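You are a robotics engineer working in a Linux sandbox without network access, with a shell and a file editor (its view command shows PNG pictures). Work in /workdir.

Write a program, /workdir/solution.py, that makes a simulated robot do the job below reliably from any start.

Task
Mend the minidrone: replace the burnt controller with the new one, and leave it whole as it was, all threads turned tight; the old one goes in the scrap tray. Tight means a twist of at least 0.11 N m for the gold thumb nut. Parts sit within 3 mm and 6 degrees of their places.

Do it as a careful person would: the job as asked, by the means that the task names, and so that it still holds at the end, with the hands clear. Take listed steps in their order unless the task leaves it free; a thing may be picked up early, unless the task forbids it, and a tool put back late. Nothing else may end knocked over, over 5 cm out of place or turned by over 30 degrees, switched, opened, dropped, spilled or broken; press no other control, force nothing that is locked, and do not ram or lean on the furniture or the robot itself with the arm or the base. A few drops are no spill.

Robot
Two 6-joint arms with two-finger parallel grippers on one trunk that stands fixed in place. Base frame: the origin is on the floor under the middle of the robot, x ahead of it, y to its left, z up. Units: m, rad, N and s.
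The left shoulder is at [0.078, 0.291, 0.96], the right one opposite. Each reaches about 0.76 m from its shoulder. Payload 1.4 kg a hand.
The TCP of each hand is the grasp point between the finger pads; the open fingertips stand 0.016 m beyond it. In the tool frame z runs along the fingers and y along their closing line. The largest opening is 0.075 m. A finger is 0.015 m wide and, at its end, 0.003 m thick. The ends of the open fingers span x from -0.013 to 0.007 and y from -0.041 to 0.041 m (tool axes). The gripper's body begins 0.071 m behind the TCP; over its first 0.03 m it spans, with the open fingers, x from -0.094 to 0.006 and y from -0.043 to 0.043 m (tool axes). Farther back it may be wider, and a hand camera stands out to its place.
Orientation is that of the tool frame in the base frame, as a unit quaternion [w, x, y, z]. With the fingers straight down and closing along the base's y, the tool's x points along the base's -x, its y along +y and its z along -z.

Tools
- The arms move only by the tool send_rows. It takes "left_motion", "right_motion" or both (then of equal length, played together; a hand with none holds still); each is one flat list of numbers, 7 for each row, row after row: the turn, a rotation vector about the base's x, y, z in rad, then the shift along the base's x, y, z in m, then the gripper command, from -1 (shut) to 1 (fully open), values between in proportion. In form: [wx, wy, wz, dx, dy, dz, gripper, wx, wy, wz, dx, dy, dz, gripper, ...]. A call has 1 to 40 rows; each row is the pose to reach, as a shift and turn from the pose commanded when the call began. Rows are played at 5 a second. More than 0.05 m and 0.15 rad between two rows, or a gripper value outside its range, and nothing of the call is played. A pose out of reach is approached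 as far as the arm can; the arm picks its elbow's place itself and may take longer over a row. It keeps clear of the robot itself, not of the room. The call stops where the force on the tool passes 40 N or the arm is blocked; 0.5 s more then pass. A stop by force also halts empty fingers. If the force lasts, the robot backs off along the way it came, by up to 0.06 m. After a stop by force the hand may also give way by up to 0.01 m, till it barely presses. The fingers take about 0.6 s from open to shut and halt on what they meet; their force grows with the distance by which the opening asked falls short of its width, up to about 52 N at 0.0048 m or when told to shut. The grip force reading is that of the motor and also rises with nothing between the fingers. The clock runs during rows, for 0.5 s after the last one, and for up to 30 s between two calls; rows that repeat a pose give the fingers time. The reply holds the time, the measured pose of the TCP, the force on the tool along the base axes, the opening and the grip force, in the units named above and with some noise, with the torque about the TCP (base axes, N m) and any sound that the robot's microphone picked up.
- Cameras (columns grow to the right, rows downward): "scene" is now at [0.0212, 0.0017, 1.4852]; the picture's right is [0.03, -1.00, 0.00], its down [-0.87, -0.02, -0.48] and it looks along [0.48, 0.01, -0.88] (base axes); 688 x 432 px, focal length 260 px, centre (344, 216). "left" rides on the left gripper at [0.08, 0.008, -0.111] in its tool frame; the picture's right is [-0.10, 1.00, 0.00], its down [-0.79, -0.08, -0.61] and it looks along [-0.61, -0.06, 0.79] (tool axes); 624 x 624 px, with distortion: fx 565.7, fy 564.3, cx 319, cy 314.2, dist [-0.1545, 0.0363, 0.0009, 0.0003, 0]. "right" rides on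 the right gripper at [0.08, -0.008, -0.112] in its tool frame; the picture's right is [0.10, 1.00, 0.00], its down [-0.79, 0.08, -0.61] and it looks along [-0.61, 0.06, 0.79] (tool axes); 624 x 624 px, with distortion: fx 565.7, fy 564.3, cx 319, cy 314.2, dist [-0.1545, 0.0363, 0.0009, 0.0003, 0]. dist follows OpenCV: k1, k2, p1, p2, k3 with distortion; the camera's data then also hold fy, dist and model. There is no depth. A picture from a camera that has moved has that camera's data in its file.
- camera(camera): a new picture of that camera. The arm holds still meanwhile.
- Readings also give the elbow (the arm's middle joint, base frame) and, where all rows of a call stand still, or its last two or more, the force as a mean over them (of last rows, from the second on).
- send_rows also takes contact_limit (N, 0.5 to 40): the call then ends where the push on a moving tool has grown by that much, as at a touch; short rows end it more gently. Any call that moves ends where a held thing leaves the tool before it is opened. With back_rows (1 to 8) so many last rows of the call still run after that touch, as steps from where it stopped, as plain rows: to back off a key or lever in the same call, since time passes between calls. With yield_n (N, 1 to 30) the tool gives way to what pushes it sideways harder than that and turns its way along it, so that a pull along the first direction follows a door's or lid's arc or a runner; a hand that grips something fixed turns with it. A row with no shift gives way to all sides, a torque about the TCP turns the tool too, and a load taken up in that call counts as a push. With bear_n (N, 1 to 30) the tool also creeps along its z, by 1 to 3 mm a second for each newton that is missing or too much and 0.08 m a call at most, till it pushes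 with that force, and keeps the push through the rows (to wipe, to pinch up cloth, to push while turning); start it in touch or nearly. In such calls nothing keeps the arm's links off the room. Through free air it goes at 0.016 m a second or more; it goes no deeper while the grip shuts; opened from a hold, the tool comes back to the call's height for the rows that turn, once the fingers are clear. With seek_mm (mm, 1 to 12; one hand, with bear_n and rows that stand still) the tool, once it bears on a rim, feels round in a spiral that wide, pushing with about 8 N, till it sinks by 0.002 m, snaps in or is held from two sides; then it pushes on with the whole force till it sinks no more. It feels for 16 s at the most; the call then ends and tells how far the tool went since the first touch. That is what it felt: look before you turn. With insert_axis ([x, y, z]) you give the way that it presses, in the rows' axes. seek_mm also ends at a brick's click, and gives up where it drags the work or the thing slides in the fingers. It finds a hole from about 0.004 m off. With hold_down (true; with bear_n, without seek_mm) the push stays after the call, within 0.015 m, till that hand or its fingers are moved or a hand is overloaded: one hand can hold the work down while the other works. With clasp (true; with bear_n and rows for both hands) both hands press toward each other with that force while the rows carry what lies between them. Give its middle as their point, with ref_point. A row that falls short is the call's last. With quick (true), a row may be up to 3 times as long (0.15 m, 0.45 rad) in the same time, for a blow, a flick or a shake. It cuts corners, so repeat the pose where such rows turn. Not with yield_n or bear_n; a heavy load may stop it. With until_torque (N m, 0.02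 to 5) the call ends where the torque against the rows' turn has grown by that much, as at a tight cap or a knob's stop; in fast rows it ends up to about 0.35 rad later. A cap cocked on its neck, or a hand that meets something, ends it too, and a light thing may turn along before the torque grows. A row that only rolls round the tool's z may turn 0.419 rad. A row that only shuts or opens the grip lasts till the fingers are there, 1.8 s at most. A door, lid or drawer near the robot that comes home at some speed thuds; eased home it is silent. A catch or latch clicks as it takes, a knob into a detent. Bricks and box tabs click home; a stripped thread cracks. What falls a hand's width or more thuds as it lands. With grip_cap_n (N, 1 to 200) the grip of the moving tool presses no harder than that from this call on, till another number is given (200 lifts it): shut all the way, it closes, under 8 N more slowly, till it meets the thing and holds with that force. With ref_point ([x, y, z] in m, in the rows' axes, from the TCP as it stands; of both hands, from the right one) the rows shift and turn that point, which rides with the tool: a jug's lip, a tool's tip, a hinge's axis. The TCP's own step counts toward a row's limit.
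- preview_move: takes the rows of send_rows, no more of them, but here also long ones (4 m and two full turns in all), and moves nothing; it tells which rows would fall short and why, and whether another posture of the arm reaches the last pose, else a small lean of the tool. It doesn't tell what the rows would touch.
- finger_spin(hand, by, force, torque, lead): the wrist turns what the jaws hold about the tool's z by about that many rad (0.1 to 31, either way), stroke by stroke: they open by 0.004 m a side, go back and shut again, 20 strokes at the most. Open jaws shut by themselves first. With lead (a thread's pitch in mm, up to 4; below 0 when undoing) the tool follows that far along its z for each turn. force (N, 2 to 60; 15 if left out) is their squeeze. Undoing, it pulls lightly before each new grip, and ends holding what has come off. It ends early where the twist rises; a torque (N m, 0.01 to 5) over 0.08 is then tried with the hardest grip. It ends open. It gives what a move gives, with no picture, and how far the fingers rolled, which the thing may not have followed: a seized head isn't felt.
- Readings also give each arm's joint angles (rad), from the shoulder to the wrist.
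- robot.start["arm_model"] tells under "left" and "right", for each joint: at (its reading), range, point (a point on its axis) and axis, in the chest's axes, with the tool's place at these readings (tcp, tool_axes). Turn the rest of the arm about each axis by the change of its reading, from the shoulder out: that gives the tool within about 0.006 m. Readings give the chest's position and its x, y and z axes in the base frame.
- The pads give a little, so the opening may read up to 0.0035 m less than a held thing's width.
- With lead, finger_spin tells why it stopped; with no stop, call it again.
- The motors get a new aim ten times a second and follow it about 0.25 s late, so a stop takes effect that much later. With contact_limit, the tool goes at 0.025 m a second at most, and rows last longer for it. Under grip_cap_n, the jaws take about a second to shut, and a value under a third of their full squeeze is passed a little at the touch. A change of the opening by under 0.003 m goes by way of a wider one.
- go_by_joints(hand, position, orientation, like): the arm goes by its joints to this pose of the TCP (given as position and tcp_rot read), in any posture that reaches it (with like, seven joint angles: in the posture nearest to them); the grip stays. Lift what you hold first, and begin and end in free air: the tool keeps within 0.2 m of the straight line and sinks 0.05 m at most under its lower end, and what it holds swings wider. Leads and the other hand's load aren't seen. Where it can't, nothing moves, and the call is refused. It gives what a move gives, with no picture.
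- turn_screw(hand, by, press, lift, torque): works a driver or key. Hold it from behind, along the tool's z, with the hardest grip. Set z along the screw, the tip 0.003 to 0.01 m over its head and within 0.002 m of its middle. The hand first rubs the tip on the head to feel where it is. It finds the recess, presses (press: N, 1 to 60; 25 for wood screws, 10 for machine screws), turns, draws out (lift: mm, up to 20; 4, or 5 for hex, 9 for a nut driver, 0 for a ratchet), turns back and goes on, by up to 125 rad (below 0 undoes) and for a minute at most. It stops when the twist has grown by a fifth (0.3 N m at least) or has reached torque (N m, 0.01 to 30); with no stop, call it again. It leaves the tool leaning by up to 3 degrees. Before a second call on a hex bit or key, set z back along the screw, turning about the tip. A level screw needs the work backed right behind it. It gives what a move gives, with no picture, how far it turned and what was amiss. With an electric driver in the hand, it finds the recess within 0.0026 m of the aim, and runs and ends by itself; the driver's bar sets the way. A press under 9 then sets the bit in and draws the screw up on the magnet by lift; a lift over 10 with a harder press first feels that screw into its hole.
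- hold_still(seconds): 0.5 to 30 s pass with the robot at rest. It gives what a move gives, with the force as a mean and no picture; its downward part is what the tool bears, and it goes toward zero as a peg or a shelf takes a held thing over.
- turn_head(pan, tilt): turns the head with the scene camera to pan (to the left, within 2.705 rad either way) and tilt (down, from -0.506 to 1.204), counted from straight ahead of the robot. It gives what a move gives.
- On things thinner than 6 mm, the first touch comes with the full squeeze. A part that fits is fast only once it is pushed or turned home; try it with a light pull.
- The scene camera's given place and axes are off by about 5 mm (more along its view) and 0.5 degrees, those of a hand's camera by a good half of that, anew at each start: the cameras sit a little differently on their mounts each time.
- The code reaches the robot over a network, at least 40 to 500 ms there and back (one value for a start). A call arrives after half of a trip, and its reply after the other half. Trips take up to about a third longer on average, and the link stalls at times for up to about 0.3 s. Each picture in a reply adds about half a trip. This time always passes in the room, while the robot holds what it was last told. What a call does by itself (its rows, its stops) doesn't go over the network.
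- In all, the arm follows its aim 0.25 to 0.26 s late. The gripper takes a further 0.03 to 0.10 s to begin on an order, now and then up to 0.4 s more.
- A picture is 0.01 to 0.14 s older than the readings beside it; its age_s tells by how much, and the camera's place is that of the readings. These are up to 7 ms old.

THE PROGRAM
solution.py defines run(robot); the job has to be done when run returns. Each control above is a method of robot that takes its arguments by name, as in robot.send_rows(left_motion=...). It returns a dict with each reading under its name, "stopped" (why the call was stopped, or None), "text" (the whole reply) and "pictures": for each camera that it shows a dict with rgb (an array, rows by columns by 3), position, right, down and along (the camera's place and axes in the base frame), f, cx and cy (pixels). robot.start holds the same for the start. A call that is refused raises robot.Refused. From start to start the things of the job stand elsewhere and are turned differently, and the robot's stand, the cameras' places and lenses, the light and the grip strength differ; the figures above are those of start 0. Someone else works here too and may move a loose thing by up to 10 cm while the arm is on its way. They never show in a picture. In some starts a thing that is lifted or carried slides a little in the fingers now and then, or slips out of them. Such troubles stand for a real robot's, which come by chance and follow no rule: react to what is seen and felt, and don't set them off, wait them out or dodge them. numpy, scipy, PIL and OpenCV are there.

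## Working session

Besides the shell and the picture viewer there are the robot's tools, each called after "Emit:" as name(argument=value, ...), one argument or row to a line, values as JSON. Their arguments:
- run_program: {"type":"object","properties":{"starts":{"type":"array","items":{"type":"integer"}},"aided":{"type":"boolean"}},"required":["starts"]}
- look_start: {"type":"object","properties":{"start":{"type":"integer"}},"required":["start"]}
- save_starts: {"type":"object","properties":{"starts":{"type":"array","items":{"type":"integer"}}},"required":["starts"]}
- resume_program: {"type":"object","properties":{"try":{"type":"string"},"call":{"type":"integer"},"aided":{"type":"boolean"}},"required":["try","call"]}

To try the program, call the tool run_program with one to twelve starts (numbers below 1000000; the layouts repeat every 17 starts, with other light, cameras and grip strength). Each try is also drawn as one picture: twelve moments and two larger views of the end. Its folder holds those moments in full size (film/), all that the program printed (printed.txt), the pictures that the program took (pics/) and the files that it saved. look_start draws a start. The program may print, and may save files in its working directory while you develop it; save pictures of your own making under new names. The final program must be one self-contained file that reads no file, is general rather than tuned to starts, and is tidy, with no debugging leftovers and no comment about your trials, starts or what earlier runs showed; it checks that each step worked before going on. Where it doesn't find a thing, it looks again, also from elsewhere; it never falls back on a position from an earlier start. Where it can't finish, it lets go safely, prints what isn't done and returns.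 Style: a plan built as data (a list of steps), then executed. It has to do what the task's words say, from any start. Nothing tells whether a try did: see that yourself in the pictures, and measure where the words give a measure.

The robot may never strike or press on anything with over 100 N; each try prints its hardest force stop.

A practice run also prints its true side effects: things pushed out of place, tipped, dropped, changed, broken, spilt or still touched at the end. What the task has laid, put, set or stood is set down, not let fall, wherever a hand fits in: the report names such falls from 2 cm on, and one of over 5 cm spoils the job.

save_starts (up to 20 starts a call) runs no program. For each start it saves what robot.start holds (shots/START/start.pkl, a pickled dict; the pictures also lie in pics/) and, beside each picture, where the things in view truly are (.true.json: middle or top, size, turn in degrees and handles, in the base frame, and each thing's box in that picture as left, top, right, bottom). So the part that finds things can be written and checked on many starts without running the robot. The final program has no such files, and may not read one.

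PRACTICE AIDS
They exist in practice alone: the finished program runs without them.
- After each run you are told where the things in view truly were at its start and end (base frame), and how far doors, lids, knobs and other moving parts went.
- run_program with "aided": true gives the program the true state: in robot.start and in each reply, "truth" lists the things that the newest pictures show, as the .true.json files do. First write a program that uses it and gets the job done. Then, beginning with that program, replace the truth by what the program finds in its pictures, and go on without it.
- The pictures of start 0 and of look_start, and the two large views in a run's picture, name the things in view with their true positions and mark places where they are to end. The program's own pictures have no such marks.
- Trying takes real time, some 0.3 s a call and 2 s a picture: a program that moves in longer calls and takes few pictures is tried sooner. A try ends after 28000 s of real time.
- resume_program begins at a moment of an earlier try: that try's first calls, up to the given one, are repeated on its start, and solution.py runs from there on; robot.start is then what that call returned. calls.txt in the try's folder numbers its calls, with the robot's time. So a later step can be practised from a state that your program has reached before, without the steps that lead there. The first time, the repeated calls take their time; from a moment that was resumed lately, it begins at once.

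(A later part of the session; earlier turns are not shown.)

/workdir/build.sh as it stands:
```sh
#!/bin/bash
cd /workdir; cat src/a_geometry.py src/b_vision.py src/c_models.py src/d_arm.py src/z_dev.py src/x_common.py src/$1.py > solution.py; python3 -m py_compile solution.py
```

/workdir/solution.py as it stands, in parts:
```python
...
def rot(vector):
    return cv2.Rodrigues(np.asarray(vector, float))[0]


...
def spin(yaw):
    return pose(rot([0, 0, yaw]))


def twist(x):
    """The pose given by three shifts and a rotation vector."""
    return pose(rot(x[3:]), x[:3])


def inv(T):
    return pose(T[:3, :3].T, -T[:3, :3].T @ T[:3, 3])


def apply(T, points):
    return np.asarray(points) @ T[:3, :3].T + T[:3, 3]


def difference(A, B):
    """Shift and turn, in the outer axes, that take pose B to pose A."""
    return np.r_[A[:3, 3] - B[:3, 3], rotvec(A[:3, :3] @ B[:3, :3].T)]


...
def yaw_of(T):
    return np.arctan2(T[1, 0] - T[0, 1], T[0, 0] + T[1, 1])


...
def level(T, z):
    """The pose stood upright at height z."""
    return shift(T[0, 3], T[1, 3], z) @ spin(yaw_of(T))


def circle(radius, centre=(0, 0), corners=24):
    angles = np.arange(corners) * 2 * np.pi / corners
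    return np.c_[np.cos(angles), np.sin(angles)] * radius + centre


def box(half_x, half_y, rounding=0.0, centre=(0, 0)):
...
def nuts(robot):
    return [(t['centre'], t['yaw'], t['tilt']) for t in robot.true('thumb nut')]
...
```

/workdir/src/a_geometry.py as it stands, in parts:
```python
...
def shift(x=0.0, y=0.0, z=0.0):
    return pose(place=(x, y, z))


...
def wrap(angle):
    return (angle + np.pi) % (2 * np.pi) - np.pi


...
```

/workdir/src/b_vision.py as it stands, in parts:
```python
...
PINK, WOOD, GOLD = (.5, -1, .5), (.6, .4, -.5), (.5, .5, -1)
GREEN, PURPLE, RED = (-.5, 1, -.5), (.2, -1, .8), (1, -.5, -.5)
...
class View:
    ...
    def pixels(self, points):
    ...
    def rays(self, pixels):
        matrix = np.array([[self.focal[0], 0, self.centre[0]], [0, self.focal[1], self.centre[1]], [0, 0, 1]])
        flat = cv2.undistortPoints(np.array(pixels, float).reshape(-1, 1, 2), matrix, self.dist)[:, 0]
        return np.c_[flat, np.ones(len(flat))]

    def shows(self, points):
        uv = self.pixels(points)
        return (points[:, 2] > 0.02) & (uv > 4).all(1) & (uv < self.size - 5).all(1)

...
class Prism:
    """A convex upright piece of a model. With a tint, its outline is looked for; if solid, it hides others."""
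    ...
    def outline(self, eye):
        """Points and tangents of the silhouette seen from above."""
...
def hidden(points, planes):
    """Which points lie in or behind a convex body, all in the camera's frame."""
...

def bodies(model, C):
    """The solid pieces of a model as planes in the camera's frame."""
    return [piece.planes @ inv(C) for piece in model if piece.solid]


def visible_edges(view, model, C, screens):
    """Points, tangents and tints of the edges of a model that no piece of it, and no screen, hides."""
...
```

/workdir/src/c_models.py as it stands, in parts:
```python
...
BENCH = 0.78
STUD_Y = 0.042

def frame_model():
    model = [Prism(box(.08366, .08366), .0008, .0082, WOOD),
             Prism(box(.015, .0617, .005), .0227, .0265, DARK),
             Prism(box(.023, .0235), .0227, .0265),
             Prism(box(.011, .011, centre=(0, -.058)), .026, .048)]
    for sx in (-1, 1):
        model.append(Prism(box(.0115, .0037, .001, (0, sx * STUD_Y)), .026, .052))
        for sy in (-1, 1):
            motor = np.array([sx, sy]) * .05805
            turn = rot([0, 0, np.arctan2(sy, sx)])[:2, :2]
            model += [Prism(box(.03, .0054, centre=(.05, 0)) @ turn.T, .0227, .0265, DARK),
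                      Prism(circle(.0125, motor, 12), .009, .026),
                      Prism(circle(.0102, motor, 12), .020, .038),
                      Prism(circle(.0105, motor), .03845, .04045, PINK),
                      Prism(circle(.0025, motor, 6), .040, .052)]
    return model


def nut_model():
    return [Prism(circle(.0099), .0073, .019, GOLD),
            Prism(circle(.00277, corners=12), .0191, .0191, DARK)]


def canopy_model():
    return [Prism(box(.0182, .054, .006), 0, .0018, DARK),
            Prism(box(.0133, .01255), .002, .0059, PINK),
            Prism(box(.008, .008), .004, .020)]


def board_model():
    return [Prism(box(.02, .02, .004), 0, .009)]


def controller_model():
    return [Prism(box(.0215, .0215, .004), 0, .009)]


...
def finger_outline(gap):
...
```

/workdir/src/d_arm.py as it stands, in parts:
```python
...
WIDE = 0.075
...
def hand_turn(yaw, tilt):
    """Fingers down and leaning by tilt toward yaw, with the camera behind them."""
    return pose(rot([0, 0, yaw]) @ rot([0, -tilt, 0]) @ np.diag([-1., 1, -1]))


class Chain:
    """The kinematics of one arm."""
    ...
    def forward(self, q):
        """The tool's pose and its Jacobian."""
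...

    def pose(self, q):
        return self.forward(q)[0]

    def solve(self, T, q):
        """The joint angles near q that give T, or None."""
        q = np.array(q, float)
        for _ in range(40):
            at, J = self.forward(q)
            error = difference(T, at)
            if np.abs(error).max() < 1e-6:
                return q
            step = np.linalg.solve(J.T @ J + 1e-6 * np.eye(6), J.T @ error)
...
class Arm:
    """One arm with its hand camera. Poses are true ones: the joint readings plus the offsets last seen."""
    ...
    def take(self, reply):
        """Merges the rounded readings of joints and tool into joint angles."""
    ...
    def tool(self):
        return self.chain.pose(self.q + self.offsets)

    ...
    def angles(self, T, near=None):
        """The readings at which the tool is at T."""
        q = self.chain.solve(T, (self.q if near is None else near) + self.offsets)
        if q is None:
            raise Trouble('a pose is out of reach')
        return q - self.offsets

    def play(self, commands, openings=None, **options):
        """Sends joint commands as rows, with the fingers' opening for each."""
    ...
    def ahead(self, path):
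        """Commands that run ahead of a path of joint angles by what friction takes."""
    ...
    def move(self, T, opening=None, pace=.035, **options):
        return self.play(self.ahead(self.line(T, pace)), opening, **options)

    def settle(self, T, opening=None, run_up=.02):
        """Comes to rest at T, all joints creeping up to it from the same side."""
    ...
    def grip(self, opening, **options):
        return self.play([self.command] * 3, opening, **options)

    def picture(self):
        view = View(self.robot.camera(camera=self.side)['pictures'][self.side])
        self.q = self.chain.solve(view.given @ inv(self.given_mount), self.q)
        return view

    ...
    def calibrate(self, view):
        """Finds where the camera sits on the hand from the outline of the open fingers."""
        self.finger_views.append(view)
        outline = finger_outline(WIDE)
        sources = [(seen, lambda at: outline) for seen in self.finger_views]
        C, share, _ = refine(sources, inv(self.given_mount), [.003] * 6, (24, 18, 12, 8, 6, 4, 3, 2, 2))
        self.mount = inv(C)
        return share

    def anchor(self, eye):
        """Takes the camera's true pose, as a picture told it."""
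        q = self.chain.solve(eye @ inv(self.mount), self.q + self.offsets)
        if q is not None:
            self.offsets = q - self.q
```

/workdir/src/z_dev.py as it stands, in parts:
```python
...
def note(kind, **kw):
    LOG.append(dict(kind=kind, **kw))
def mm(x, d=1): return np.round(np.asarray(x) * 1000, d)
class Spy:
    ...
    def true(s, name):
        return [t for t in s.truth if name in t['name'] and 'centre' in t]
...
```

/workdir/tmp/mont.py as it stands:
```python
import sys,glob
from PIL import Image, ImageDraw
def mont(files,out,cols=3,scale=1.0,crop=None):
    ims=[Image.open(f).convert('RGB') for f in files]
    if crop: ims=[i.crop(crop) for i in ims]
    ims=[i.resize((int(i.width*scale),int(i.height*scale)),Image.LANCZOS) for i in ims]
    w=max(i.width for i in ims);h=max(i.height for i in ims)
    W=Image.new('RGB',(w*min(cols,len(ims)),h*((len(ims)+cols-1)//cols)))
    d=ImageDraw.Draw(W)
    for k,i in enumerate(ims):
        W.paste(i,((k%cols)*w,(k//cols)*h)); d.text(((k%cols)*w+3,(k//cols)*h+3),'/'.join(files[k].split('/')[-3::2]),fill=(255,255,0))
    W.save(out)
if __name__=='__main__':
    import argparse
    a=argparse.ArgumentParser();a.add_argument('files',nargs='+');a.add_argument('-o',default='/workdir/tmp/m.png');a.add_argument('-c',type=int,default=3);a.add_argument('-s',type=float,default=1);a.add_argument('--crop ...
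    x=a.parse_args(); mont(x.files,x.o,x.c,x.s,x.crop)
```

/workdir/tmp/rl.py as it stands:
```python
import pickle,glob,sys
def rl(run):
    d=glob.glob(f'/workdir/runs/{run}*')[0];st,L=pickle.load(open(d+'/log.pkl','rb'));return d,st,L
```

```bash
cd /workdir; grep -E "^\[\(" runs/010_start1/printed.txt | sed 's/(\[0.38., 0.00., 0.844\], -90.0, 0), //' ; head -22 runs/010_start1/printed.txt | cut -c1-170; f=($(ls runs/010_start1/pics/*right.png)); n=${#f[@]}; python3 tmp/mont.py ${f[@]:$((n-4)):4} -o tmp/m.png -c 4 -s 0.75
```

```text
[([0.384, -0.082, 0.844], 68.0, 0)] [0.384, -0.04, 0.815] -90.0
[([0.384, -0.082, 0.845], -134.0, 0)] [0.384, -0.04, 0.815] -90.0
[([0.384, -0.082, 0.845], 27.0, 0)] [0.384, -0.04, 0.815] -90.0
[([0.384, -0.082, 0.845], -179.0, 0)] [0.384, -0.04, 0.815] -90.0
[([0.384, -0.082, 0.846], -17.0, 0)] [0.384, -0.04, 0.815] -90.0
[([0.383, -0.082, 0.846], 136.0, 0)] [0.383, -0.04, 0.815] -90.0
[([0.384, -0.082, 0.846], -64.0, 0)] [0.384, -0.04, 0.815] -90.0
[([0.383, -0.082, 0.847], 91.0, 0)] [0.383, -0.04, 0.815] -90.0
[([0.384, -0.083, 0.847], -110.0, 0)] [0.384, -0.041, 0.815] -90.0
[([0.384, -0.082, 0.847], 46.0, 0)] [0.384, -0.04, 0.815] -90.0
[([0.384, -0.083, 0.848], -153.0, 0)] [0.384, -0.041, 0.815] -90.0
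[([0.384, -0.082, 0.848], 1.0, 0)] [0.384, -0.04, 0.815] -90.0
[([0.384, -0.082, 0.848], 161.0, 0)] [0.384, -0.04, 0.815] -90.0
[([0.385, -0.082, 0.849], -45.0, 0)] [0.384, -0.04, 0.815] -90.0
calib 0.9 [ 5.6 -1.7 -6.2  0.2  0.2 -1. ]
  7.2 look survey   n=4 share 0.84 met 482 jump [  0.  -13.    0.1] at [-43.1 -41.9 177.2]
calib 0.92 [ 5.5 -2.  -6.2 -0.8  0.3 -1.8]
 12.8 look hover    n=7 share 0.76 met 325 jump [-0.   3.6  0.4] at [ -0.7 -39.2 113.1]
 16.1 look above    n=9 share 0.72 met 281 jump [ 1.4 -2.2  0.2] at [  0.2 -44.9  93.7]
   settle err [-1.4 -0.9 -1.7] after look [ 0.2 -2.9 -1.3 -1.2  7.3 -6.2] bias [ 0. -2. -1. -2.  0. -0.]
 19.3 look above    n=11 share 0.71 met 287 jump [-0.2  0.1 -0. ] at [ -0.2 -41.7  94.8]
   settle err [-0.3  0.1 -0.3] after look [-0.2  0.3 -0.2  1.5 -0.9  4.2] bias [ 0. -2. -3.  0.  2.  2.]
 24.8 look down     n=15 share 0.70 met 237 jump [0.  0.4 0.4] at [ -0.4 -41.6  79.8]
gap 0.0192 15.7 at [ -0.4 -41.4  78.7]
None F [3.0, 3.9, 0.8] [-0.02, -0.04, -0.1] gap 0.0192 lagroll [ -5.  -0.   9.   4.  -3. -33.]
 33.9 look end      n=19 share 0.69 met 292 jump [-1.  -3.4 -2.6] at [ -2.  -45.   76.8]
[([0.384, 0.002, 0.844], -90.0, 0), ([0.384, -0.082, 0.844], 68.0, 0)] [0.384, -0.04, 0.815] -90.0
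 39.8 look back     n=21 share 0.66 met 238 jump [-0.8  5.1 -0.2] at [ -1.2 -37.9  79. ]
gap 0.0182 17.8 at [ -2.1 -39.2  78.5]
None F [3.5, 3.4, 0.4] [-0.04, -0.09, -0.07] gap 0.0182 lagroll [ -3.  -2.   5.   4.  10. -28.]
 49.1 look end      n=25 share 0.72 met 301 jump [ 1.3 -5.5 -0.5] at [  1.2 -45.   79.1]
[([0.384, 0.002, 0.844], -90.0, 0), ([0.384, -0.082, 0.845], -134.0, 0)] [0.384, -0.04, 0.815] -90.0
 54.9 look back     n=27 share 0.63 met 227 jump [-0.4  5.8 -0.2] at [ -0.6 -37.4  78.5]
gap 0.0192 18.2 at [ -1.8 -38.8  78.2]
None F [4.9, 4.4, -0.8] [-0.05, 0.04, -0.06] gap 0.0192 lagroll [ -1.  -4.   8.   4.  12. -15.]
 64.5 look end      n=31 share 0.54 met 226 jump [ 1.2 -6.9 -0.3] at [  1.6 -45.8  79.2]
```

View /workdir/tmp/m.png

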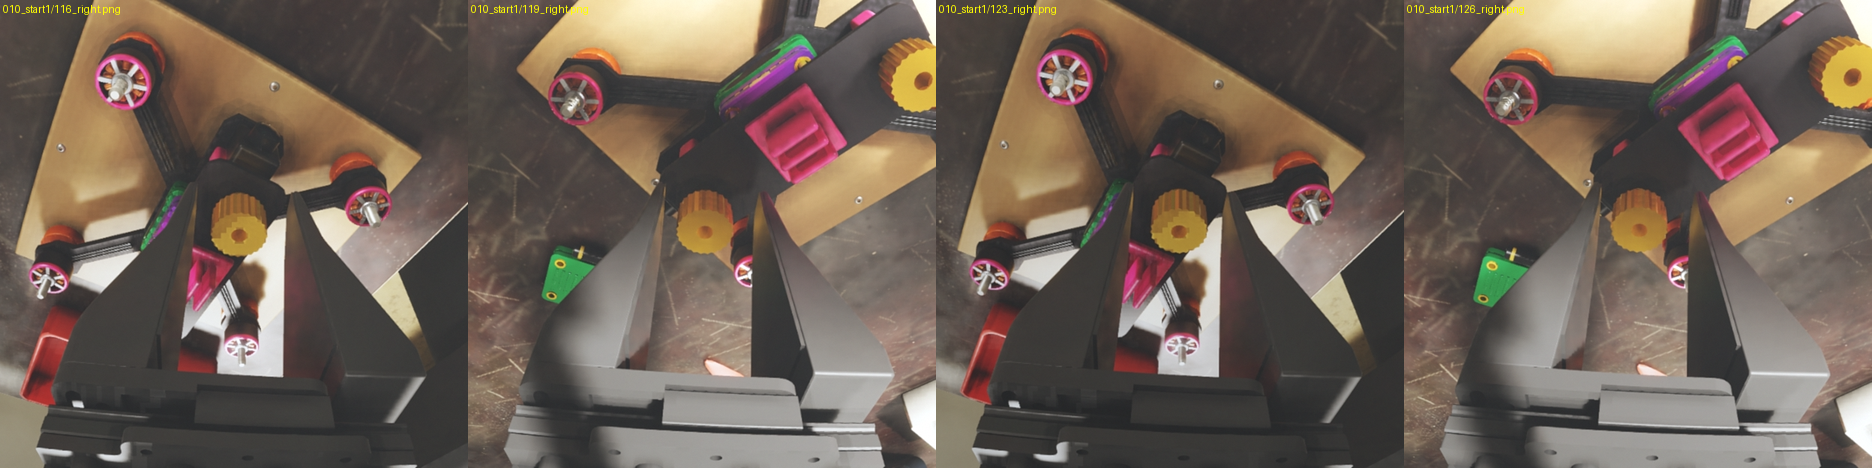

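```bash
cd /workdir; python3 - <<'E'
exec(open('/workdir/tmp/rl.py').read())
import numpy as np
np.set_printoptions(precision=3,suppress=True,linewidth=200)
d,st,L=rl('010')
K=[e for e in L if e['kind']=='look']
for e in K[:5]: print(e['tag'],(e['offsets']*1000).round(1),e['q'])
for tag in('end','back'):
    O=np.array([e['offsets'] for e in K if e['tag']==tag])*1000
    print(tag,O.mean(0).round(1),O.std(0).round(1),np.mean([e['q'] for e in K if e['tag']==tag],0))
for e in L:
    if e['kind']=='call' and e['n'] in range(15,23): print(e['n'],e['name'],e['o'].get('time_s'),len(e['kw'].get('right_motion',[]))//7)
E
ls -l --time-style=full-iso solution.py runs/010_start1/log.pkl
```

```text
survey [-35.4  41.4 -51.6  84.2 -10.3  18.6] [0.683 0.448 1.354 1.255 1.579 0.086]
hover [-24.6  46.9 -63.   88.3  -3.8  21.2] [0.518 0.494 1.544 1.039 1.58  1.274]
above [-32.1  45.9 -62.   87.5  -5.8  19.8] [0.508 0.505 1.609 0.964 1.574 1.27 ]
above [-30.8  45.6 -61.6  87.7  -3.9  21.2] [0.516 0.502 1.608 0.959 1.574 1.266]
down [-29.3  45.5 -63.4  89.3  -2.3  22.2] [0.515 0.526 1.635 0.915 1.573 1.267]
end [-37.   48.1 -58.6  94.3  -6.3  14.3] [ 6.4  6.   8.6  7.9 10.9  8.6] [ 0.726  0.514  1.647  0.896  1.569 -1.313]
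back [-22.4  52.  -65.6  91.8  -2.3  23.2] [1.8 3.6 5.1 3.7 3.3 2.4] [0.521 0.521 1.636 0.905 1.58  1.27 ]
15 camera None 0
16 send_rows 27.2 3
17 send_rows 32.5 23
18 send_rows 33.9 3
19 camera None 0
20 send_rows 39.8 24
21 camera None 0
22 send_rows 42.1 3
-rw-r--r-- 1 agent agent 467811 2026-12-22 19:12:43.380504960 +0000 runs/010_start1/log.pkl
-rw-r--r-- 1 agent agent  27967 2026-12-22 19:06:40.756521245 +0000 solution.py
```

```bash
cd /workdir; cat > tmp/lib.py <<'E'
import pickle,json,glob,sys
for f in ('a_geometry','b_vision','c_models','d_arm'): exec(open(f'/workdir/src/{f}.py').read())
np.set_printoptions(precision=3,suppress=True,linewidth=200)
exec(open('/workdir/tmp/rl.py').read())
def shot(s):
    st=pickle.load(open(f'/workdir/shots/{s}/start.pkl','rb'));T={}
    for f in glob.glob(f'/workdir/shots/{s}/pics/*.true.json'):
        for t in json.load(open(f))['things']: T[t['name']]=t
    return st,T
E
cat > tmp/reach.py <<'E'
exec(open('/workdir/tmp/lib.py').read())
st,T=shot(1);K={h:Chain(st,h) for h in('left','right')}
print(K['right'].range)
k=K['right']
for e in (0,.2,.4,.6,.8,1.0,1.2):
    q=np.array([0,0.8,e,0.5,1.57,0]);J=k.forward(q)[1];print(e,np.linalg.det(J).round(5),end='; ')
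print()
def ok(h,T,me=.55):
    k=K[h];az=np.arctan2(T[1,3]-k.points[0,1],T[0,3]-k.points[0,0]);y=np.arctan2(-T[1,0],-T[0,0])
    q=k.solve(T,[az,.6,1.3,1.,1.57,wrap(az-y)])
    return q is not None and q[2]>me and (q>k.range[:,0]+.12).all() and (q<k.range[:,1]-.12).all()
seen=set()
for s in range(17):
    st,T=shot(s);c=T['minidrone frame']['centre'];n=T.get('new controller')
    print(s,c[:2],'ctrl',n and (np.array(n['centre'][:2])-c[:2]).round(3),n and n['yaw'])
    if tuple(c) in seen: continue
    seen.add(tuple(c))
    for y in(-.042,.042):
        out=[]
        for h in('left','right'):
            k=K[h];az=np.arctan2(c[1]+y-k.points[0,1],c[0]-k.points[0,0])
            out.append(h[0]+':'+' '.join('%.1f'%(0.1*sum(ok(h,shift(c[0],c[1]+y,.86)@hand_turn(az+a,t)@shift(.0015,0,-.012)) for a in np.arange(-2,2.01,.1))) for t in(0,.15,.3,.45,.6)))
        print('      ',out)
E
python3 tmp/reach.py
```

```text
[[-2.583  3.019]
 [-1.536  2.059]
 [ 0.035  3.054]
 [-1.536  1.536]
 [ 0.035  3.107]
 [-2.059  2.059]]
0 0.00657; 0.2 0.00123; 0.4 -0.00517; 0.6 -0.01196; 0.8 -0.01837; 1.0 -0.02369; 1.2 -0.02733; 
0 [0.484, 0.06] ctrl [-0.042 -0.215] -41.0
       ['l:0.2 0.0 2.3 2.5 2.5', 'r:0.0 0.0 1.5 2.5 2.7']
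       ['l:1.7 3.1 3.1 2.9 2.8', 'r:0.0 0.0 0.0 0.0 1.5']
1 [0.384, -0.04] ctrl [ 0.023 -0.163] -63.0
       ['l:0.4 2.2 2.3 2.2 2.2', 'r:4.1 3.9 3.7 3.7 3.5']
       ['l:2.9 2.8 2.7 2.7 2.6', 'r:4.1 3.9 3.7 3.7 3.5']
2 [0.434, -0.04] ctrl [-0.084 -0.254] -52.0
       ['l:0.0 0.0 1.1 1.9 2.1', 'r:4.1 3.9 3.7 3.7 3.5']
       ['l:1.0 2.9 2.7 2.6 2.5', 'r:1.8 3.9 3.5 3.3 3.1']
3 [0.434, -0.04] ctrl [ 0.001 -0.143] 127.0
4 [0.534, 0.11] ctrl [-0.032 -0.254] -99.0
       ['l:0.0 0.0 1.7 2.4 2.5', 'r:0.0 0.0 0.0 0.0 1.1']
       ['l:0.3 3.0 2.8 2.8 2.9', 'r:0.0 0.0 0.0 0.0 0.0']
5 [0.434, 0.01] ctrl [-0.008 -0.181] 45.0
       ['l:0.5 2.3 2.4 2.4 2.3', 'r:3.4 3.9 3.7 3.5 3.3']
       ['l:3.0 2.9 2.9 2.9 2.7', 'r:0.2 0.0 2.7 2.9 2.9']
6 [0.484, -0.09] ctrl [ 0.058 -0.201] -11.0
       ['l:0.0 0.0 0.0 0.0 1.1', 'r:4.1 3.9 3.7 3.5 3.3']
       ['l:0.0 0.0 0.0 1.9 2.1', 'r:1.2 3.8 3.3 3.1 3.1']
7 [0.384, 0.01] ctrl [ 0.007 -0.153] 51.0
       ['l:1.7 2.7 2.6 2.5 2.4', 'r:4.1 3.9 3.7 3.7 3.5']
       ['l:3.0 2.9 2.8 2.8 2.7', 'r:2.0 3.9 3.5 3.3 3.1']
8 [0.434, 0.11] ctrl [-0.071 -0.19 ] 68.0
       ['l:3.1 3.0 2.9 2.9 2.8', 'r:0.0 0.0 1.9 2.5 2.7']
       ['l:3.1 3.2 3.1 3.1 3.0', 'r:0.0 0.0 0.0 0.0 1.5']
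9 [0.434, -0.04] ctrl [ 0.084 -0.149] -94.0
10 [0.434, -0.04] ctrl [ 0.017 -0.208] 17.0
11 [0.434, 0.01] ctrl [-0.07  -0.176] -28.0
12 [0.384, 0.06] ctrl [ 0.02  -0.244] -82.0
       ['l:2.9 2.8 2.7 2.7 2.6', 'r:4.1 3.9 3.7 3.7 3.3']
       ['l:3.1 3.0 2.9 2.9 2.8', 'r:0.2 0.0 2.5 2.7 2.9']
13 [0.384, -0.09] ctrl [-0.078 -0.147] 4.0
       ['l:0.0 0.0 0.3 1.7 1.9', 'r:4.1 3.9 3.7 3.7 3.5']
       ['l:1.1 2.7 2.6 2.4 2.3', 'r:4.1 3.9 3.7 3.7 3.5']
14 [0.484, 0.06] ctrl [ 0.021 -0.168] 49.0
15 [0.434, 0.11] ctrl [ 0.052 -0.168] -153.0
16 [0.484, 0.06] ctrl [-0.077 -0.201] -49.0
```

```bash
cd /workdir; cat > tmp/r2.py <<'E'
exec(open('/workdir/tmp/lib.py').read())
st,T=shot(1);k=Chain(st,'left');print(k.range.T,k.rest,k.points[0],k.axes)
c=[.434,.152];az=np.arctan2(c[1]-k.points[0,1],c[0]-k.points[0,0])
for a in (-2,-1.5,-1,0,1,1.5,2):
    T=shift(c[0],c[1],.86)@hand_turn(az+a,.15);y=az+a
    print(a,k.solve(T,[az,.6,1.3,1.,1.57,wrap(az-y)]))
E
python3 tmp/r2.py
```

```text
[[-2.583 -1.536  0.035 -1.536  0.035 -2.059]
 [ 3.019  2.059  3.054  1.536  3.107  2.059]] [0.737 0.232 1.411 1.487 1.585 0.721] [0.06  0.3   0.919] [[ 0.     0.    -1.   ]
 [ 0.672  0.741  0.   ]
 [ 0.672  0.741  0.   ]
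 [ 0.672  0.741  0.   ]
 [ 0.741 -0.672  0.012]
 [-0.019 -0.002  1.   ]]
-2 [0.42  0.558 1.573 1.068 1.432 4.322]
-1.5 [0.423 0.571 1.551 1.002 1.422 4.83 ]
-1 [ 0.415  0.585  1.531  0.94   1.448 -0.957]
0 [ 0.377  0.598  1.511  0.883  1.571 -0.   ]
1 [0.339 0.584 1.531 0.94  1.694 0.957]
1.5 [0.331 0.57  1.552 1.001 1.72  1.453]
2 [ 0.334  0.557  1.574  1.068  1.71  -4.322]
```

```bash
cd /workdir; sed -i 's/q=k.solve(T,\[az,.6,1.3,1.,1.57,wrap(az-y)\])/sd=k.axes[0,2];q=k.solve(T,[sd*az,.6,1.3,1.,1.57,sd*wrap(az-y)])/; s/^    print(s,c\[:2\].*/    pass/; s/print(.      .,out)/print(s,c[:2],y,out)/' tmp/reach.py; python3 tmp/reach.py | tail -22
```

```text
 [-2.059  2.059]]
0 0.00657; 0.2 0.00123; 0.4 -0.00517; 0.6 -0.01196; 0.8 -0.01837; 1.0 -0.02369; 1.2 -0.02733; 
0 [0.484, 0.06] -0.042 ['l:0.4 0.0 2.7 2.9 2.9', 'r:0.0 0.0 1.5 2.5 2.7']
0 [0.484, 0.06] 0.042 ['l:2.6 3.9 3.9 3.5 3.3', 'r:0.0 0.0 0.0 0.0 1.5']
1 [0.384, -0.04] -0.042 ['l:0.8 2.9 3.1 2.9 2.9', 'r:4.1 3.9 3.7 3.7 3.5']
1 [0.384, -0.04] 0.042 ['l:4.1 3.9 3.7 3.7 3.5', 'r:4.1 3.9 3.7 3.7 3.5']
2 [0.434, -0.04] -0.042 ['l:0.0 0.0 1.1 2.3 2.5', 'r:4.1 3.9 3.7 3.7 3.5']
2 [0.434, -0.04] 0.042 ['l:2.0 3.9 3.5 3.3 3.1', 'r:1.8 3.9 3.5 3.3 3.1']
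4 [0.534, 0.11] -0.042 ['l:0.0 0.0 1.7 2.5 2.7', 'r:0.0 0.0 0.0 0.0 1.1']
4 [0.534, 0.11] 0.042 ['l:1.0 3.5 3.1 3.1 3.0', 'r:0.0 0.0 0.0 0.0 0.0']
5 [0.434, 0.01] -0.042 ['l:0.9 2.9 3.1 3.1 2.9', 'r:3.4 3.9 3.7 3.5 3.3']
5 [0.434, 0.01] 0.042 ['l:4.1 3.9 3.7 3.7 3.3', 'r:0.2 0.0 2.7 2.9 2.9']
6 [0.484, -0.09] -0.042 ['l:0.0 0.0 0.0 0.0 1.1', 'r:4.1 3.9 3.7 3.5 3.3']
6 [0.484, -0.09] 0.042 ['l:0.0 0.0 0.0 1.9 2.3', 'r:1.2 3.8 3.3 3.1 3.1']
7 [0.384, 0.01] -0.042 ['l:3.0 3.9 3.7 3.5 3.3', 'r:4.1 3.9 3.7 3.7 3.5']
7 [0.384, 0.01] 0.042 ['l:4.1 3.9 3.7 3.7 3.5', 'r:2.0 3.9 3.5 3.3 3.1']
8 [0.434, 0.11] -0.042 ['l:4.1 3.9 3.7 3.7 3.5', 'r:0.0 0.0 1.9 2.5 2.7']
8 [0.434, 0.11] 0.042 ['l:4.1 3.9 3.7 3.7 3.5', 'r:0.0 0.0 0.0 0.0 1.5']
12 [0.384, 0.06] -0.042 ['l:4.1 3.9 3.7 3.7 3.5', 'r:4.1 3.9 3.7 3.7 3.3']
12 [0.384, 0.06] 0.042 ['l:4.1 3.9 3.7 3.7 3.5', 'r:0.2 0.0 2.5 2.7 2.9']
13 [0.384, -0.09] -0.042 ['l:0.0 0.0 0.3 2.1 2.5', 'r:4.1 3.9 3.7 3.7 3.5']
13 [0.384, -0.09] 0.042 ['l:2.2 3.9 3.7 3.3 3.1', 'r:4.1 3.9 3.7 3.7 3.5']
```

```bash
cd /workdir; python3 - <<'E'
s=open('src/b_vision.py').read()
s=s[:s.index('def bodies(')]
s+='''def visible_edges(view, models, poses, screens):
    """For each model at its pose, the points, tangents and tints of the edges that nothing hides."""
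    solids = [(piece, piece.planes @ inv(C)) for model, C in zip(models, poses) for piece in model if piece.solid]
    solids += [(None, planes) for planes in screens]
    lines = [(i, piece, *piece.outline(inv(C)[:3, 3]))
             for i, (model, C) in enumerate(zip(models, poses)) for piece in model if piece.tint]
    line = np.concatenate([np.full(len(points), n) for n, (_, _, points, _) in enumerate(lines)])
    points, tangents = (np.concatenate([entry[k] for entry in lines]) for k in (2, 3))
    seen = np.concatenate([apply(poses[i], points) for i, _, points, _ in lines])
    keep = np.nonzero(view.shows(seen))[0]
    for solid, planes in solids:
        own = np.array([piece is solid for _, piece, _, _ in lines])[line[keep]]
        keep = keep[own | ~hidden(seen[keep], planes)]
    owner = np.array([entry[0] for entry in lines])[line]
    tints = np.array([entry[1].tint for entry in lines], float)[line]
    return [(points[part], tangents[part], tints[part]) for part in (keep[owner[keep] == i] for i in range(len(models)))]


def refine(views, places, edges, spread, reaches):
    """Finds the numbers x that pull outlines onto the edges in the pictures.

    For each outline there is a view, and places(x) and edges(poses) give its pose in the camera's frame and
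    its visible edges. Spread is how large each number may be. Gives x, and for each outline how many of its
    points lie on an edge and how many are in view."""
    spread = np.array(spread, float)
    free = np.nonzero(spread)[0]
    x, prior = np.zeros(len(spread)), np.diag(spread[free] ** -2)
    for reach in reaches:
        poses, matches = places(x), []
        for view, C, (points, tangents, tints) in zip(views, poses, edges(poses)):
            uv, normals = view.normals(C, points, tangents)
            offset, trust = view.edges(uv, normals, tints, reach) if len(points) else (np.zeros(0), np.zeros(0))
            matches.append((view, points, uv + offset[:, None] * normals, normals, trust))
        for _ in range(3):
            tried = np.array([places(x)] + [places(x + 1e-5 * nudge) for nudge in np.eye(len(x))[free]])
            normal, pull, counts = prior.copy(), prior @ x[free], []
            for i, (view, points, aims, normals, trust) in enumerate(matches):
                seen = points @ tried[:, i, :3, :3].transpose(0, 2, 1) + tried[:, i, None, :3, 3]
                misses = ((view.pixels(seen) - aims) * normals).sum(-1)
                miss, slopes = misses[0], (misses[1:] - misses[0]) / 1e-5
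                weight = trust / (1 + (3 * miss / reach) ** 2) ** 2
                normal += (slopes * weight) @ slopes.T
                pull += slopes @ (weight * miss)
                counts.append((trust[np.abs(miss) < 1].sum(), len(miss)))
            x[free] -= np.linalg.solve(normal, pull)
    return x, np.array(counts)


def slide(view, poses, edges, span, turns=(0,), scales=(1,)):
    """Shifts, turns and scales outlines together over the picture. Gives the best move in the camera's frame."""
    points = np.concatenate([apply(C, edge[0]) for C, edge in zip(poses, edges)])
    tangents = np.concatenate([edge[1] @ C[:3, :3].T for C, edge in zip(poses, edges)])
    tints = np.concatenate([edge[2] for edge in edges])
    if not len(points):
        return np.eye(4)
    uv, normals = view.normals(np.eye(4), points, tangents)
    small = cv2.GaussianBlur(cv2.resize(view.rgb, None, fx=.25, fy=.25, interpolation=cv2.INTER_AREA), (0, 0), 0.8)
    half = int(span) // 4
    rim = half + 40
    slopes = np.pad(np.dstack([np.gradient(small, axis=1), np.gradient(small, axis=0)]), ((rim, rim), (rim, rim), (0, 0)))
    middle, best = uv.mean(0), (-np.inf,)
    weights = -np.c_[tints * normals[:, :1], tints * normals[:, 1:]].astype(np.float32)
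    for turn in turns:
        for scale in scales:
            cells = np.round(((uv - middle) @ rot([0, 0, turn])[:2, :2].T * scale + middle - 1.5) / 4).astype(int) + rim
            score = sum(np.clip(slopes[v - half:v + half + 1, u - half:u + half + 1] @ weight, -3, 8)
                        for (u, v), weight in zip(cells, weights))
            row, column = np.unravel_index(score.argmax(), score.shape)
            best = max(best, (score.max(), turn, scale, 4. * (column - half), 4. * (row - half)))
    _, turn, scale, *offset = best
    old, new = (ray / np.linalg.norm(ray) for ray in view.rays([middle, middle + offset]))
    depth = np.linalg.norm(points.mean(0))
    return pose(rot(np.cross(old, new)) @ rot(old * turn)) @ pose(place=old * depth * (1 / scale - 1))
'''
open('src/b_vision.py','w').write(s)
s=open('src/c_models.py').read()
s=s.replace('''def frame_model():
    model = [Prism(box(.08366, .08366), .0008, .0082, WOOD),
             Prism(box(.015''','''def jig_model():
    return [Prism(box(.08366, .08366), .0008, .0082, WOOD)]


def frame_model():
    model = [Prism(box(.015''')
s=s.replace("return [Prism(box(.02, .02, .004), 0, .009)]","return [Prism(box(.02, .02, .004), 0, .009, PURPLE)]").replace("return [Prism(box(.0215, .0215, .004), 0, .009)]","return [Prism(box(.0215, .0215, .004), 0, .009, GREEN)]")
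open('src/c_models.py','w').write(s)
s=open('src/d_arm.py').read()
a=s.index("        outline = finger_outline(WIDE)");b=s.index("    def anchor")
s=s[:a]+'''        views, C = self.finger_views, inv(self.given_mount)
        outlines = [finger_outline(WIDE)] * len(views)
        x, counts = refine(views, lambda x: [C @ twist(x)] * len(views), lambda poses: outlines,
                           [.003] * 6, (24, 18, 12, 8, 6, 4, 3, 2, 2))
        self.mount = inv(C @ twist(x))
        return counts[:, 0].sum() / counts[:, 1].sum()

'''+s[b:]
s=s.replace('''    def pose(self, q):
        return self.forward(q)[0]
''','''    def pose(self, q):
        return self.forward(q)[0]

    def bearing(self, T):
        return np.arctan2(T[1, 3] - self.points[0, 1], T[0, 3] - self.points[0, 0])

    def guess(self, T):
        """Rough joint angles for T, with the elbow up."""
        sense, bearing = self.axes[0, 2], self.bearing(T)
        return np.array([sense * bearing, .6, 1.3, 1, 1.57, sense * wrap(bearing - np.arctan2(-T[1, 0], -T[0, 0]))])
''')
open('src/d_arm.py','w').write(s)
E
cat > src/e_bench.py <<'E'


# ------------------------------------------------------ what is on the bench

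# How far a thing may have moved between two looks, along and about its own axes.
FIXED = (0, 0, 0, 0, 0, 0)
SEATED = (.0004, .0004, 0, 0, 0, .004)
THREADED = (0, 0, .001, 0, 0, 0)
LYING = (.003, .003, 0, 0, 0, .05)
HELD = (.001, .001, .001, .02, .02, .02)
LOOSE = (.003, .003, .003, .1, .1, .05)


class Thing:
    """Something with a model, and a pose on its base: another thing, an arm's tool, or the room (None)."""

    def __init__(self, name, model, base, local, play):
        self.name, self.model = name, model
        self.base, self.local, self.play = base, local, play
        self.met = self.shown = 0

    @property
    def pose(self):
        if self.base is None:
            return self.local
        return (self.base.tool if isinstance(self.base, Arm) else self.base.pose) @ self.local

    def hand_to(self, base, play):
        """Keeps its place in the room and takes another base."""
        here = self.pose
        self.base, self.local, self.play = base, np.eye(4), play
        self.local = inv(self.pose) @ here

    @property
    def share(self):
        return self.met / max(self.shown, 1)


def track(view, things, eye, arm, span, doubt):
    """Fits the camera's pose and the things' poses to a picture together. Gives the camera's pose."""
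    pivot = pose(place=arm.tool[:3, 3])
    models, screens = [thing.model for thing in things], arm.screens()

    def places(x):
        placed = {None: room @ pivot @ twist(x[:6]) @ inv(pivot), arm: inv(arm.mount)}
        for thing, step in zip(things, x[6:].reshape(-1, 6)):
            placed[thing] = placed[thing.base] @ thing.local @ twist(step)
        return [placed[thing] for thing in things]

    def edges(poses):
        return visible_edges(view, models, poses, screens)

    room = inv(eye)
    poses = places(np.zeros(6 + 6 * len(things)))
    lying = [pair for thing, *pair in zip(things, poses, edges(poses)) if thing.base is not arm]
    wide = span > 30
    room = slide(view, *zip(*lying), span, np.arange(-2, 3) * .04 if wide else (0,), (.93, 1, 1.07) if wide else (1,)) @ room
    spread = np.concatenate([np.repeat(doubt, 3)] + [thing.play for thing in things])
    x, counts = refine([view] * len(things), places, edges, spread, (10, 6, 4, 3, 2, 2))
    for thing, step, count in zip(things, x[6:].reshape(-1, 6), counts):
        thing.met, thing.shown = count
        if thing.share > .2:
            thing.local = thing.local @ twist(step)
    return inv(room @ pivot @ twist(x[:6]) @ inv(pivot))
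E
cat > src/x_common.py <<'E'
GRIP = shift(.0015, 0, -.012)
def hold_at(P, low, yaw, tilt):
    return P @ shift(z=low + .004 * np.cos(tilt) + .007 * np.sin(tilt)) @ hand_turn(yaw, tilt) @ GRIP
def up(T, z): return shift(z=z) @ T
class Lab:
    def __init__(s, robot):
        s.robot = robot
        c = robot.true('minidrone frame')[0]['centre']
        s.arms = {h: Arm(robot, h) for h in ('left', 'right')}
        s.jig = Thing('jig', jig_model(), None, shift(c[0] - .0005, c[1], BENCH), FIXED)
        s.frame = Thing('frame', frame_model(), s.jig, np.eye(4), SEATED)
        s.old = Thing('old', controller_model(), s.frame, shift(z=.027), SEATED)
        s.board = Thing('board', board_model(), s.frame, shift(z=.036), SEATED)
        s.canopy = Thing('canopy', canopy_model(), s.frame, shift(z=.052), SEATED)
        s.nuts = [Thing('nut%d' % i, nut_model(), s.frame, shift(0, y, .054), THREADED) for i, y in enumerate((-STUD_Y, STUD_Y))]
        s.things = [s.jig, s.frame, s.old, s.board, s.canopy] + s.nuts
    def look(s, A, span=20, tag='', calib=False, quiet=False):
        v = A.picture()
        if calib: A.calibrate(v)
        old = A.tool
        things = [t for t in s.things if t.base is A or not isinstance(t.base, Arm)]
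        eye = track(v, things, A.eye, A, span, (.01, .05) if span > 30 else (.005, .012))
        met, shown = np.sum([(t.met, t.shown) for t in things if t.base is not A], 0)
        if met > .25 * shown and met > 20: A.anchor(eye)
        note('look', n=s.robot.n, side=A.side, eye=eye, mount=A.mount, gap=A.gap, tag=tag, q=A.q, offsets=A.offsets, poses={t.name: t.pose for t in things}, counts={t.name: (t.met, t.shown) for t in things})
        if not quiet: print('%5.1f %-7s n=%d %d/%d jump' % (s.robot.t, tag, s.robot.n, met, shown), mm(difference(A.tool, old)[:3]), 'at', mm((inv(s.jig.pose) @ A.tool)[:3, 3]))
        return v
    def servo(s, A, goal, tol=.0008, tries=4, tag='', run_up=.02):
        for i in range(tries):
            A.settle(goal(), run_up=run_up)
            s.look(A, tag=tag, quiet=True)
            e = difference(A.tool, goal())
            print('%5.1f servo' % s.robot.t, tag, 'n=%d' % s.robot.n, mm(e))
            if np.linalg.norm(e[:2]) < tol and abs(e[2]) < 2 * tol: break
    def truth(s, name):
        return [(mm(np.array(t['centre']) - s.jig.pose[:3, 3], 0).tolist(), t['yaw'], t['tilt']) for t in s.robot.true(name)]
def sweep(A, P, low, a0, a1, tilt, step=.38):
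    n = int(abs(a1 - a0) / step) + 3
    speeds = np.minimum(1, .4 * np.minimum(np.arange(n) + 1, n - np.arange(n)))
    path = [A.aim]
    for a in a0 + (a1 - a0) * np.cumsum(speeds) / speeds.sum():
        path.append(A.angles(hold_at(P, low, a, tilt), path[-1]))
    return A.ahead(path[1:])
E
cat > src/x3.py <<'E'
def main(robot):
    L = Lab(robot); A, B = L.arms['right'], L.arms['left']; W = L.jig.pose
    B.move(shift(.28, .38, .98) @ hand_turn(0, 0))
    A.move(W @ spin(A.chain.bearing(W)) @ shift(-.05, 0, .18) @ hand_turn(0, .1)); A.grip(WIDE)
    L.look(A, 90, 'survey', True)
    tilt = .26
    for k, nut in enumerate(L.nuts):
        az = A.chain.bearing(nut.pose); a0, a1 = az - 1.75, az + 1.75
        A.move(up(hold_at(nut.pose, .008, a0, tilt), .03)); A.grip(WIDE)
        L.look(A, 40, 'hover', True)
        A.grip(.034)
        L.servo(A, lambda: up(hold_at(nut.pose, .008, a0, tilt), .014), tag='above', tol=.002)
        A.move(hold_at(nut.pose, .008, a0, tilt), pace=.005)
        for i in range(18):
            L.look(A, quiet=True, tag='start')
            e = difference(A.tool, hold_at(nut.pose, .008, a0, tilt)); A.bias += .5 * (A.aim - A.q)
            rise = nut.local[2, 3] - .054
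            print('%5.1f n=%d rise %.2f' % (robot.t, robot.n, rise * 1000), mm(e[:3]), L.truth('nut')[::-1][k], int(nut.met), int(L.frame.met))
            here = A.command.copy(); P = level(nut.pose, nut.pose[2, 3])
            go = sweep(A, P, .008, a0, a1, tilt)
            if rise > .0048:
                o = A.play([here] + go, 0.0, quick=True, grip_cap_n=30)
                A.move(up(hold_at(P, .008, a1, tilt), .006), pace=.003)
                nut.play = (.002, .002, .004, 0, 0, 0); L.look(A, tag='pull'); nut.play = THREADED
                print('   pulled', mm(nut.local[:3, 3]), mm(L.frame.local[:3, 3]), L.truth('nut'), L.truth('frame'), A.gap)
                if nut.local[2, 3] - .054 > rise + .002: break
                nut.local[:2, 3] = 0, (2 * k - 1) * STUD_Y
                A.move(hold_at(P, .008, a1, tilt), pace=.003)
                here = A.command.copy(); back = sweep(A, P, .008, a1, a0, tilt)
                A.play([here] + back, .034, quick=True)
            else:
                back = sweep(A, P, .008, a1, a0, tilt)
                o = A.play([here] + go + [go[-1]] * 2 + back, [0.] * (len(go) + 2) + [.034] * (len(back) + 1), quick=True, grip_cap_n=30)
                if o['stopped']: print(o['stopped'])
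        nut.hand_to(A, HELD)
        A.move(up(A.tool, .025)); L.look(A, tag='lifted'); print('in hand', mm(nut.local[:3, 3]), L.truth('nut'))
        spot = W @ shift(-.108, -.025 + .05 * k)
        lay(L, A, nut, spot, az, .034)
    for part, low, opening, spot, yaw in ((L.canopy, .009, .03, W @ shift(-.02, -.11) @ spin(-np.pi / 2), 0), (L.board, .0015, .054, W @ shift(-.10, -.17), np.pi / 2), (L.old, .0015, .056, W @ shift(-.013, .16, .004), np.pi / 2)):
        for yy, back, z in ((0, .03, .13), (.8, .03, .11), (1.57, .02, .11)):
            A.move(W @ spin(yy) @ shift(-back, 0, z) @ hand_turn(0, .2), WIDE); A.grip(WIDE); L.look(A, 40, 'model')
        goal = lambda: hold_at(part.pose, low, np.pi / 2, .2)
        A.move(up(goal(), .03), opening)
        L.servo(A, lambda: up(goal(), .012), tag='above', tol=.0012)
        A.move(goal(), pace=.004); A.grip(opening); L.look(A, tag='down'); print(mm(difference(A.tool, goal())))
        o = A.grip(0., grip_cap_n=20); print('gap', A.gap, o['right_grasp_force'])
        L.look(A, tag='gripped'); part.hand_to(A, HELD)
        A.move(up(A.tool, .012), pace=.003); L.look(A, tag='lift1'); print('in hand', mm(part.local[:3, 3]), L.truth('canopy'), L.truth('purple'), L.truth('burnt'), L.truth('frame'))
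        A.move(up(A.tool, .03), pace=.006); L.look(A, tag='lift2'); print('in hand', mm(part.local[:3, 3]), L.truth('canopy'), L.truth('purple'), L.truth('burnt'), L.truth('frame'))
        lay(L, A, part, spot, None, opening)
    for yy, back, z in ((0, .03, .13), (0, .03, .09), (.8, .03, .09), (1.57, .02, .11), (1.57, .02, .08), (-.8, .02, .1)):
        A.move(W @ spin(yy) @ shift(-back, 0, z) @ hand_turn(0, .2), WIDE); A.grip(WIDE); L.look(A, 40, 'model')
def lay(L, A, part, spot, yaw, opening):
    if yaw is not None:
        T = level(part.pose, 0) @ inv(level(part.pose, part.pose[2, 3])) @ A.tool
        spot = spot @ spin(yaw - np.arctan2(-T[1, 0], -T[0, 0]) + yaw_of(part.pose))
    goal = lambda: spot @ inv(part.local)
    A.move(up(goal(), .09 - spot[2, 3] + BENCH)); A.move(up(goal(), .015)); A.grip(A.opening); L.look(A, 40, 'over')
    A.move(up(goal(), -.002), pace=.004); A.grip(A.opening); L.look(A, tag='laid')
    part.hand_to(None, LYING); part.local = level(part.local, spot[2, 3])
    A.grip(opening); A.move(up(A.tool, .03), pace=.008); A.grip(opening); L.look(A, tag='left')
    print(part.name, mm((inv(L.jig.pose) @ part.pose)[:3, 3]), part.met, part.shown, L.truth('nut'), L.truth('canopy'), L.truth('purple'), L.truth('burnt'))
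    A.move(up(A.tool, .06))
E
sed -i 's#src/d_arm.py src/z_dev.py#src/d_arm.py src/e_bench.py src/z_dev.py#' build.sh; sed -i "s/'d_arm')/'d_arm','e_bench')/" tmp/lib.py; ./build.sh x3
cat > tmp/t5.py <<'E'
exec(open('/workdir/solution.py').read())
import time
st,LG=pickle.load(open('runs/008_start1/log.pkl','rb'))
class R:
    start=st;truth=st['truth'];n=0;t=0
    true=Spy.true
    def camera(s,camera): return s.o
r=R();L=Lab(r);A=L.arms['right']
for e in LG:
    if e['h']!='right': continue
    if e['kind']=='move': A.take(e['o'])
    else:
        r.o=e['o'];t=time.time();L.look(A,90 if not A.offsets.any() else 40,'x',calib=A.gap>.07);print(round(time.time()-t,2),{t.name:(int(t.met),int(t.shown)) for t in L.things},mm(L.frame.local[:3,3]),mm(L.nuts[0].local[:3,3]))
E
python3 tmp/t5.py
```

```text
  0.0 x       n=0 497/616 jump [ -1.  -13.5  -0.7] at [-53.3 -54.4 184.6]
0.26 {'jig': (169, 173), 'frame': (150, 206), 'old': (10, 25), 'board': (18, 22), 'canopy': (60, 98), 'nut0': (41, 46), 'nut1': (45, 46)} [-0.2 -0.3  0. ] [  0.  -42.   54.1]
  0.0 x       n=0 429/579 jump [-1.1 -0.7 -1.4] at [-49.8 -52.1 130.7]
0.21 {'jig': (151, 159), 'frame': (123, 184), 'old': (13, 27), 'board': (18, 24), 'canopy': (37, 93), 'nut0': (39, 46), 'nut1': (45, 46)} [-0.4 -0.4  0. ] [  0.  -42.   54.4]
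  0.0 x       n=0 286/421 jump [-1.5 -2.3  0.6] at [-84.8 -77.9 114.4]
0.17 {'jig': (137, 148), 'frame': (72, 131), 'old': (7, 23), 'board': (14, 22), 'canopy': (21, 58), 'nut0': (22, 29), 'nut1': (10, 10)} [-1.  -0.7  0. ] [  0.  -42.   54.8]
  0.0 x       n=0 305/452 jump [ 0.6  1.4 -0.1] at [-56.8 -57.8 107. ]
0.22 {'jig': (149, 160), 'frame': (104, 174), 'old': (13, 27), 'board': (15, 20), 'canopy': (15, 55), 'nut0': (7, 16), 'nut1': (0, 0)} [-0.8 -0.8  0. ] [  0.  -42.   54.4]
  0.0 x       n=0 336/538 jump [ 0.3  0.7 -0.2] at [-33.5 -41.1 108.6]
0.28 {'jig': (49, 117), 'frame': (131, 178), 'old': (7, 22), 'board': (19, 20), 'canopy': (46, 109), 'nut0': (45, 46), 'nut1': (37, 46)} [-0.2 -1.8  0. ] [  0.  -42.   54.2]
  0.0 x       n=0 341/460 jump [ 3.6  1.3 -1.3] at [-28.7 -40.1 106.5]
0.2 {'jig': (66, 67), 'frame': (112, 161), 'old': (13, 29), 'board': (19, 25), 'canopy': (47, 86), 'nut0': (38, 46), 'nut1': (43, 46)} [ 0.  -0.4  0. ] [  0.  -42.   53.9]
  0.0 x       n=0 228/400 jump [-0.9 -4.9 -1.5] at [-103.   -98.4   93.7]
0.2 {'jig': (64, 97), 'frame': (68, 113), 'old': (13, 32), 'board': (17, 28), 'canopy': (27, 82), 'nut0': (35, 46), 'nut1': (1, 2)} [ 0.6 -2.1  0. ] [  0.  -42.   54.3]
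```

```bash
cd /workdir; cat >> tmp/lib.py <<'E'
def overlay(view,models,poses,screens,scale=1,text=''):
    im=cv2.resize(view.rgb.astype(np.uint8),None,fx=scale,fy=scale,interpolation=cv2.INTER_CUBIC)
    for C,(p,t,c) in zip(poses,visible_edges(view,models,poses,screens)):
        if not len(p): continue
        uv,n=view.normals(C,p,t);off,tr=view.edges(uv,n,c,3)
        for a,o,w in zip(uv,off,tr):
            cv2.circle(im,tuple(np.round((a+.5)*scale-.5).astype(int)),1,(0,255,255) if abs(o)<1 and w>.3 else (255,0,0) if w>.3 else (0,0,255),-1)
    cv2.putText(im,text,(4,14),0,.5,(255,255,0));return im
def sheet(ims,cols=3,fn='/workdir/tmp/a.png'):
    ims=list(ims)
    while len(ims)%cols: ims.append(0*ims[0])
    cv2.imwrite(fn,np.vstack([np.hstack(ims[i:i+cols]) for i in range(0,len(ims),cols)])[...,::-1])
E
cat > tmp/t5.py <<'E'
exec(open('/workdir/tmp/lib.py').read());exec(open('/workdir/solution.py').read())
st,LG=pickle.load(open('runs/008_start1/log.pkl','rb'))
class R:
    start=st;truth=st['truth'];n=0;t=0
    true=Spy.true
    def camera(s,camera): return s.o
r=R();L=Lab(r);A=L.arms['right'];ims=[]
for e in LG:
    if e['h']!='right': continue
    if e['kind']=='move': A.take(e['o'])
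    else:
        r.o=e['o'];v=L.look(A,90 if not A.offsets.any() else 40,'x',calib=A.gap>.07,quiet=True)
        ims.append(overlay(v,[t.model for t in L.things],[inv(A.eye)@t.pose for t in L.things],A.screens(),1.5)[:640])
sheet([ims[4],ims[6]],2)
E
python3 tmp/t5.py
```

```text
(no output)
```

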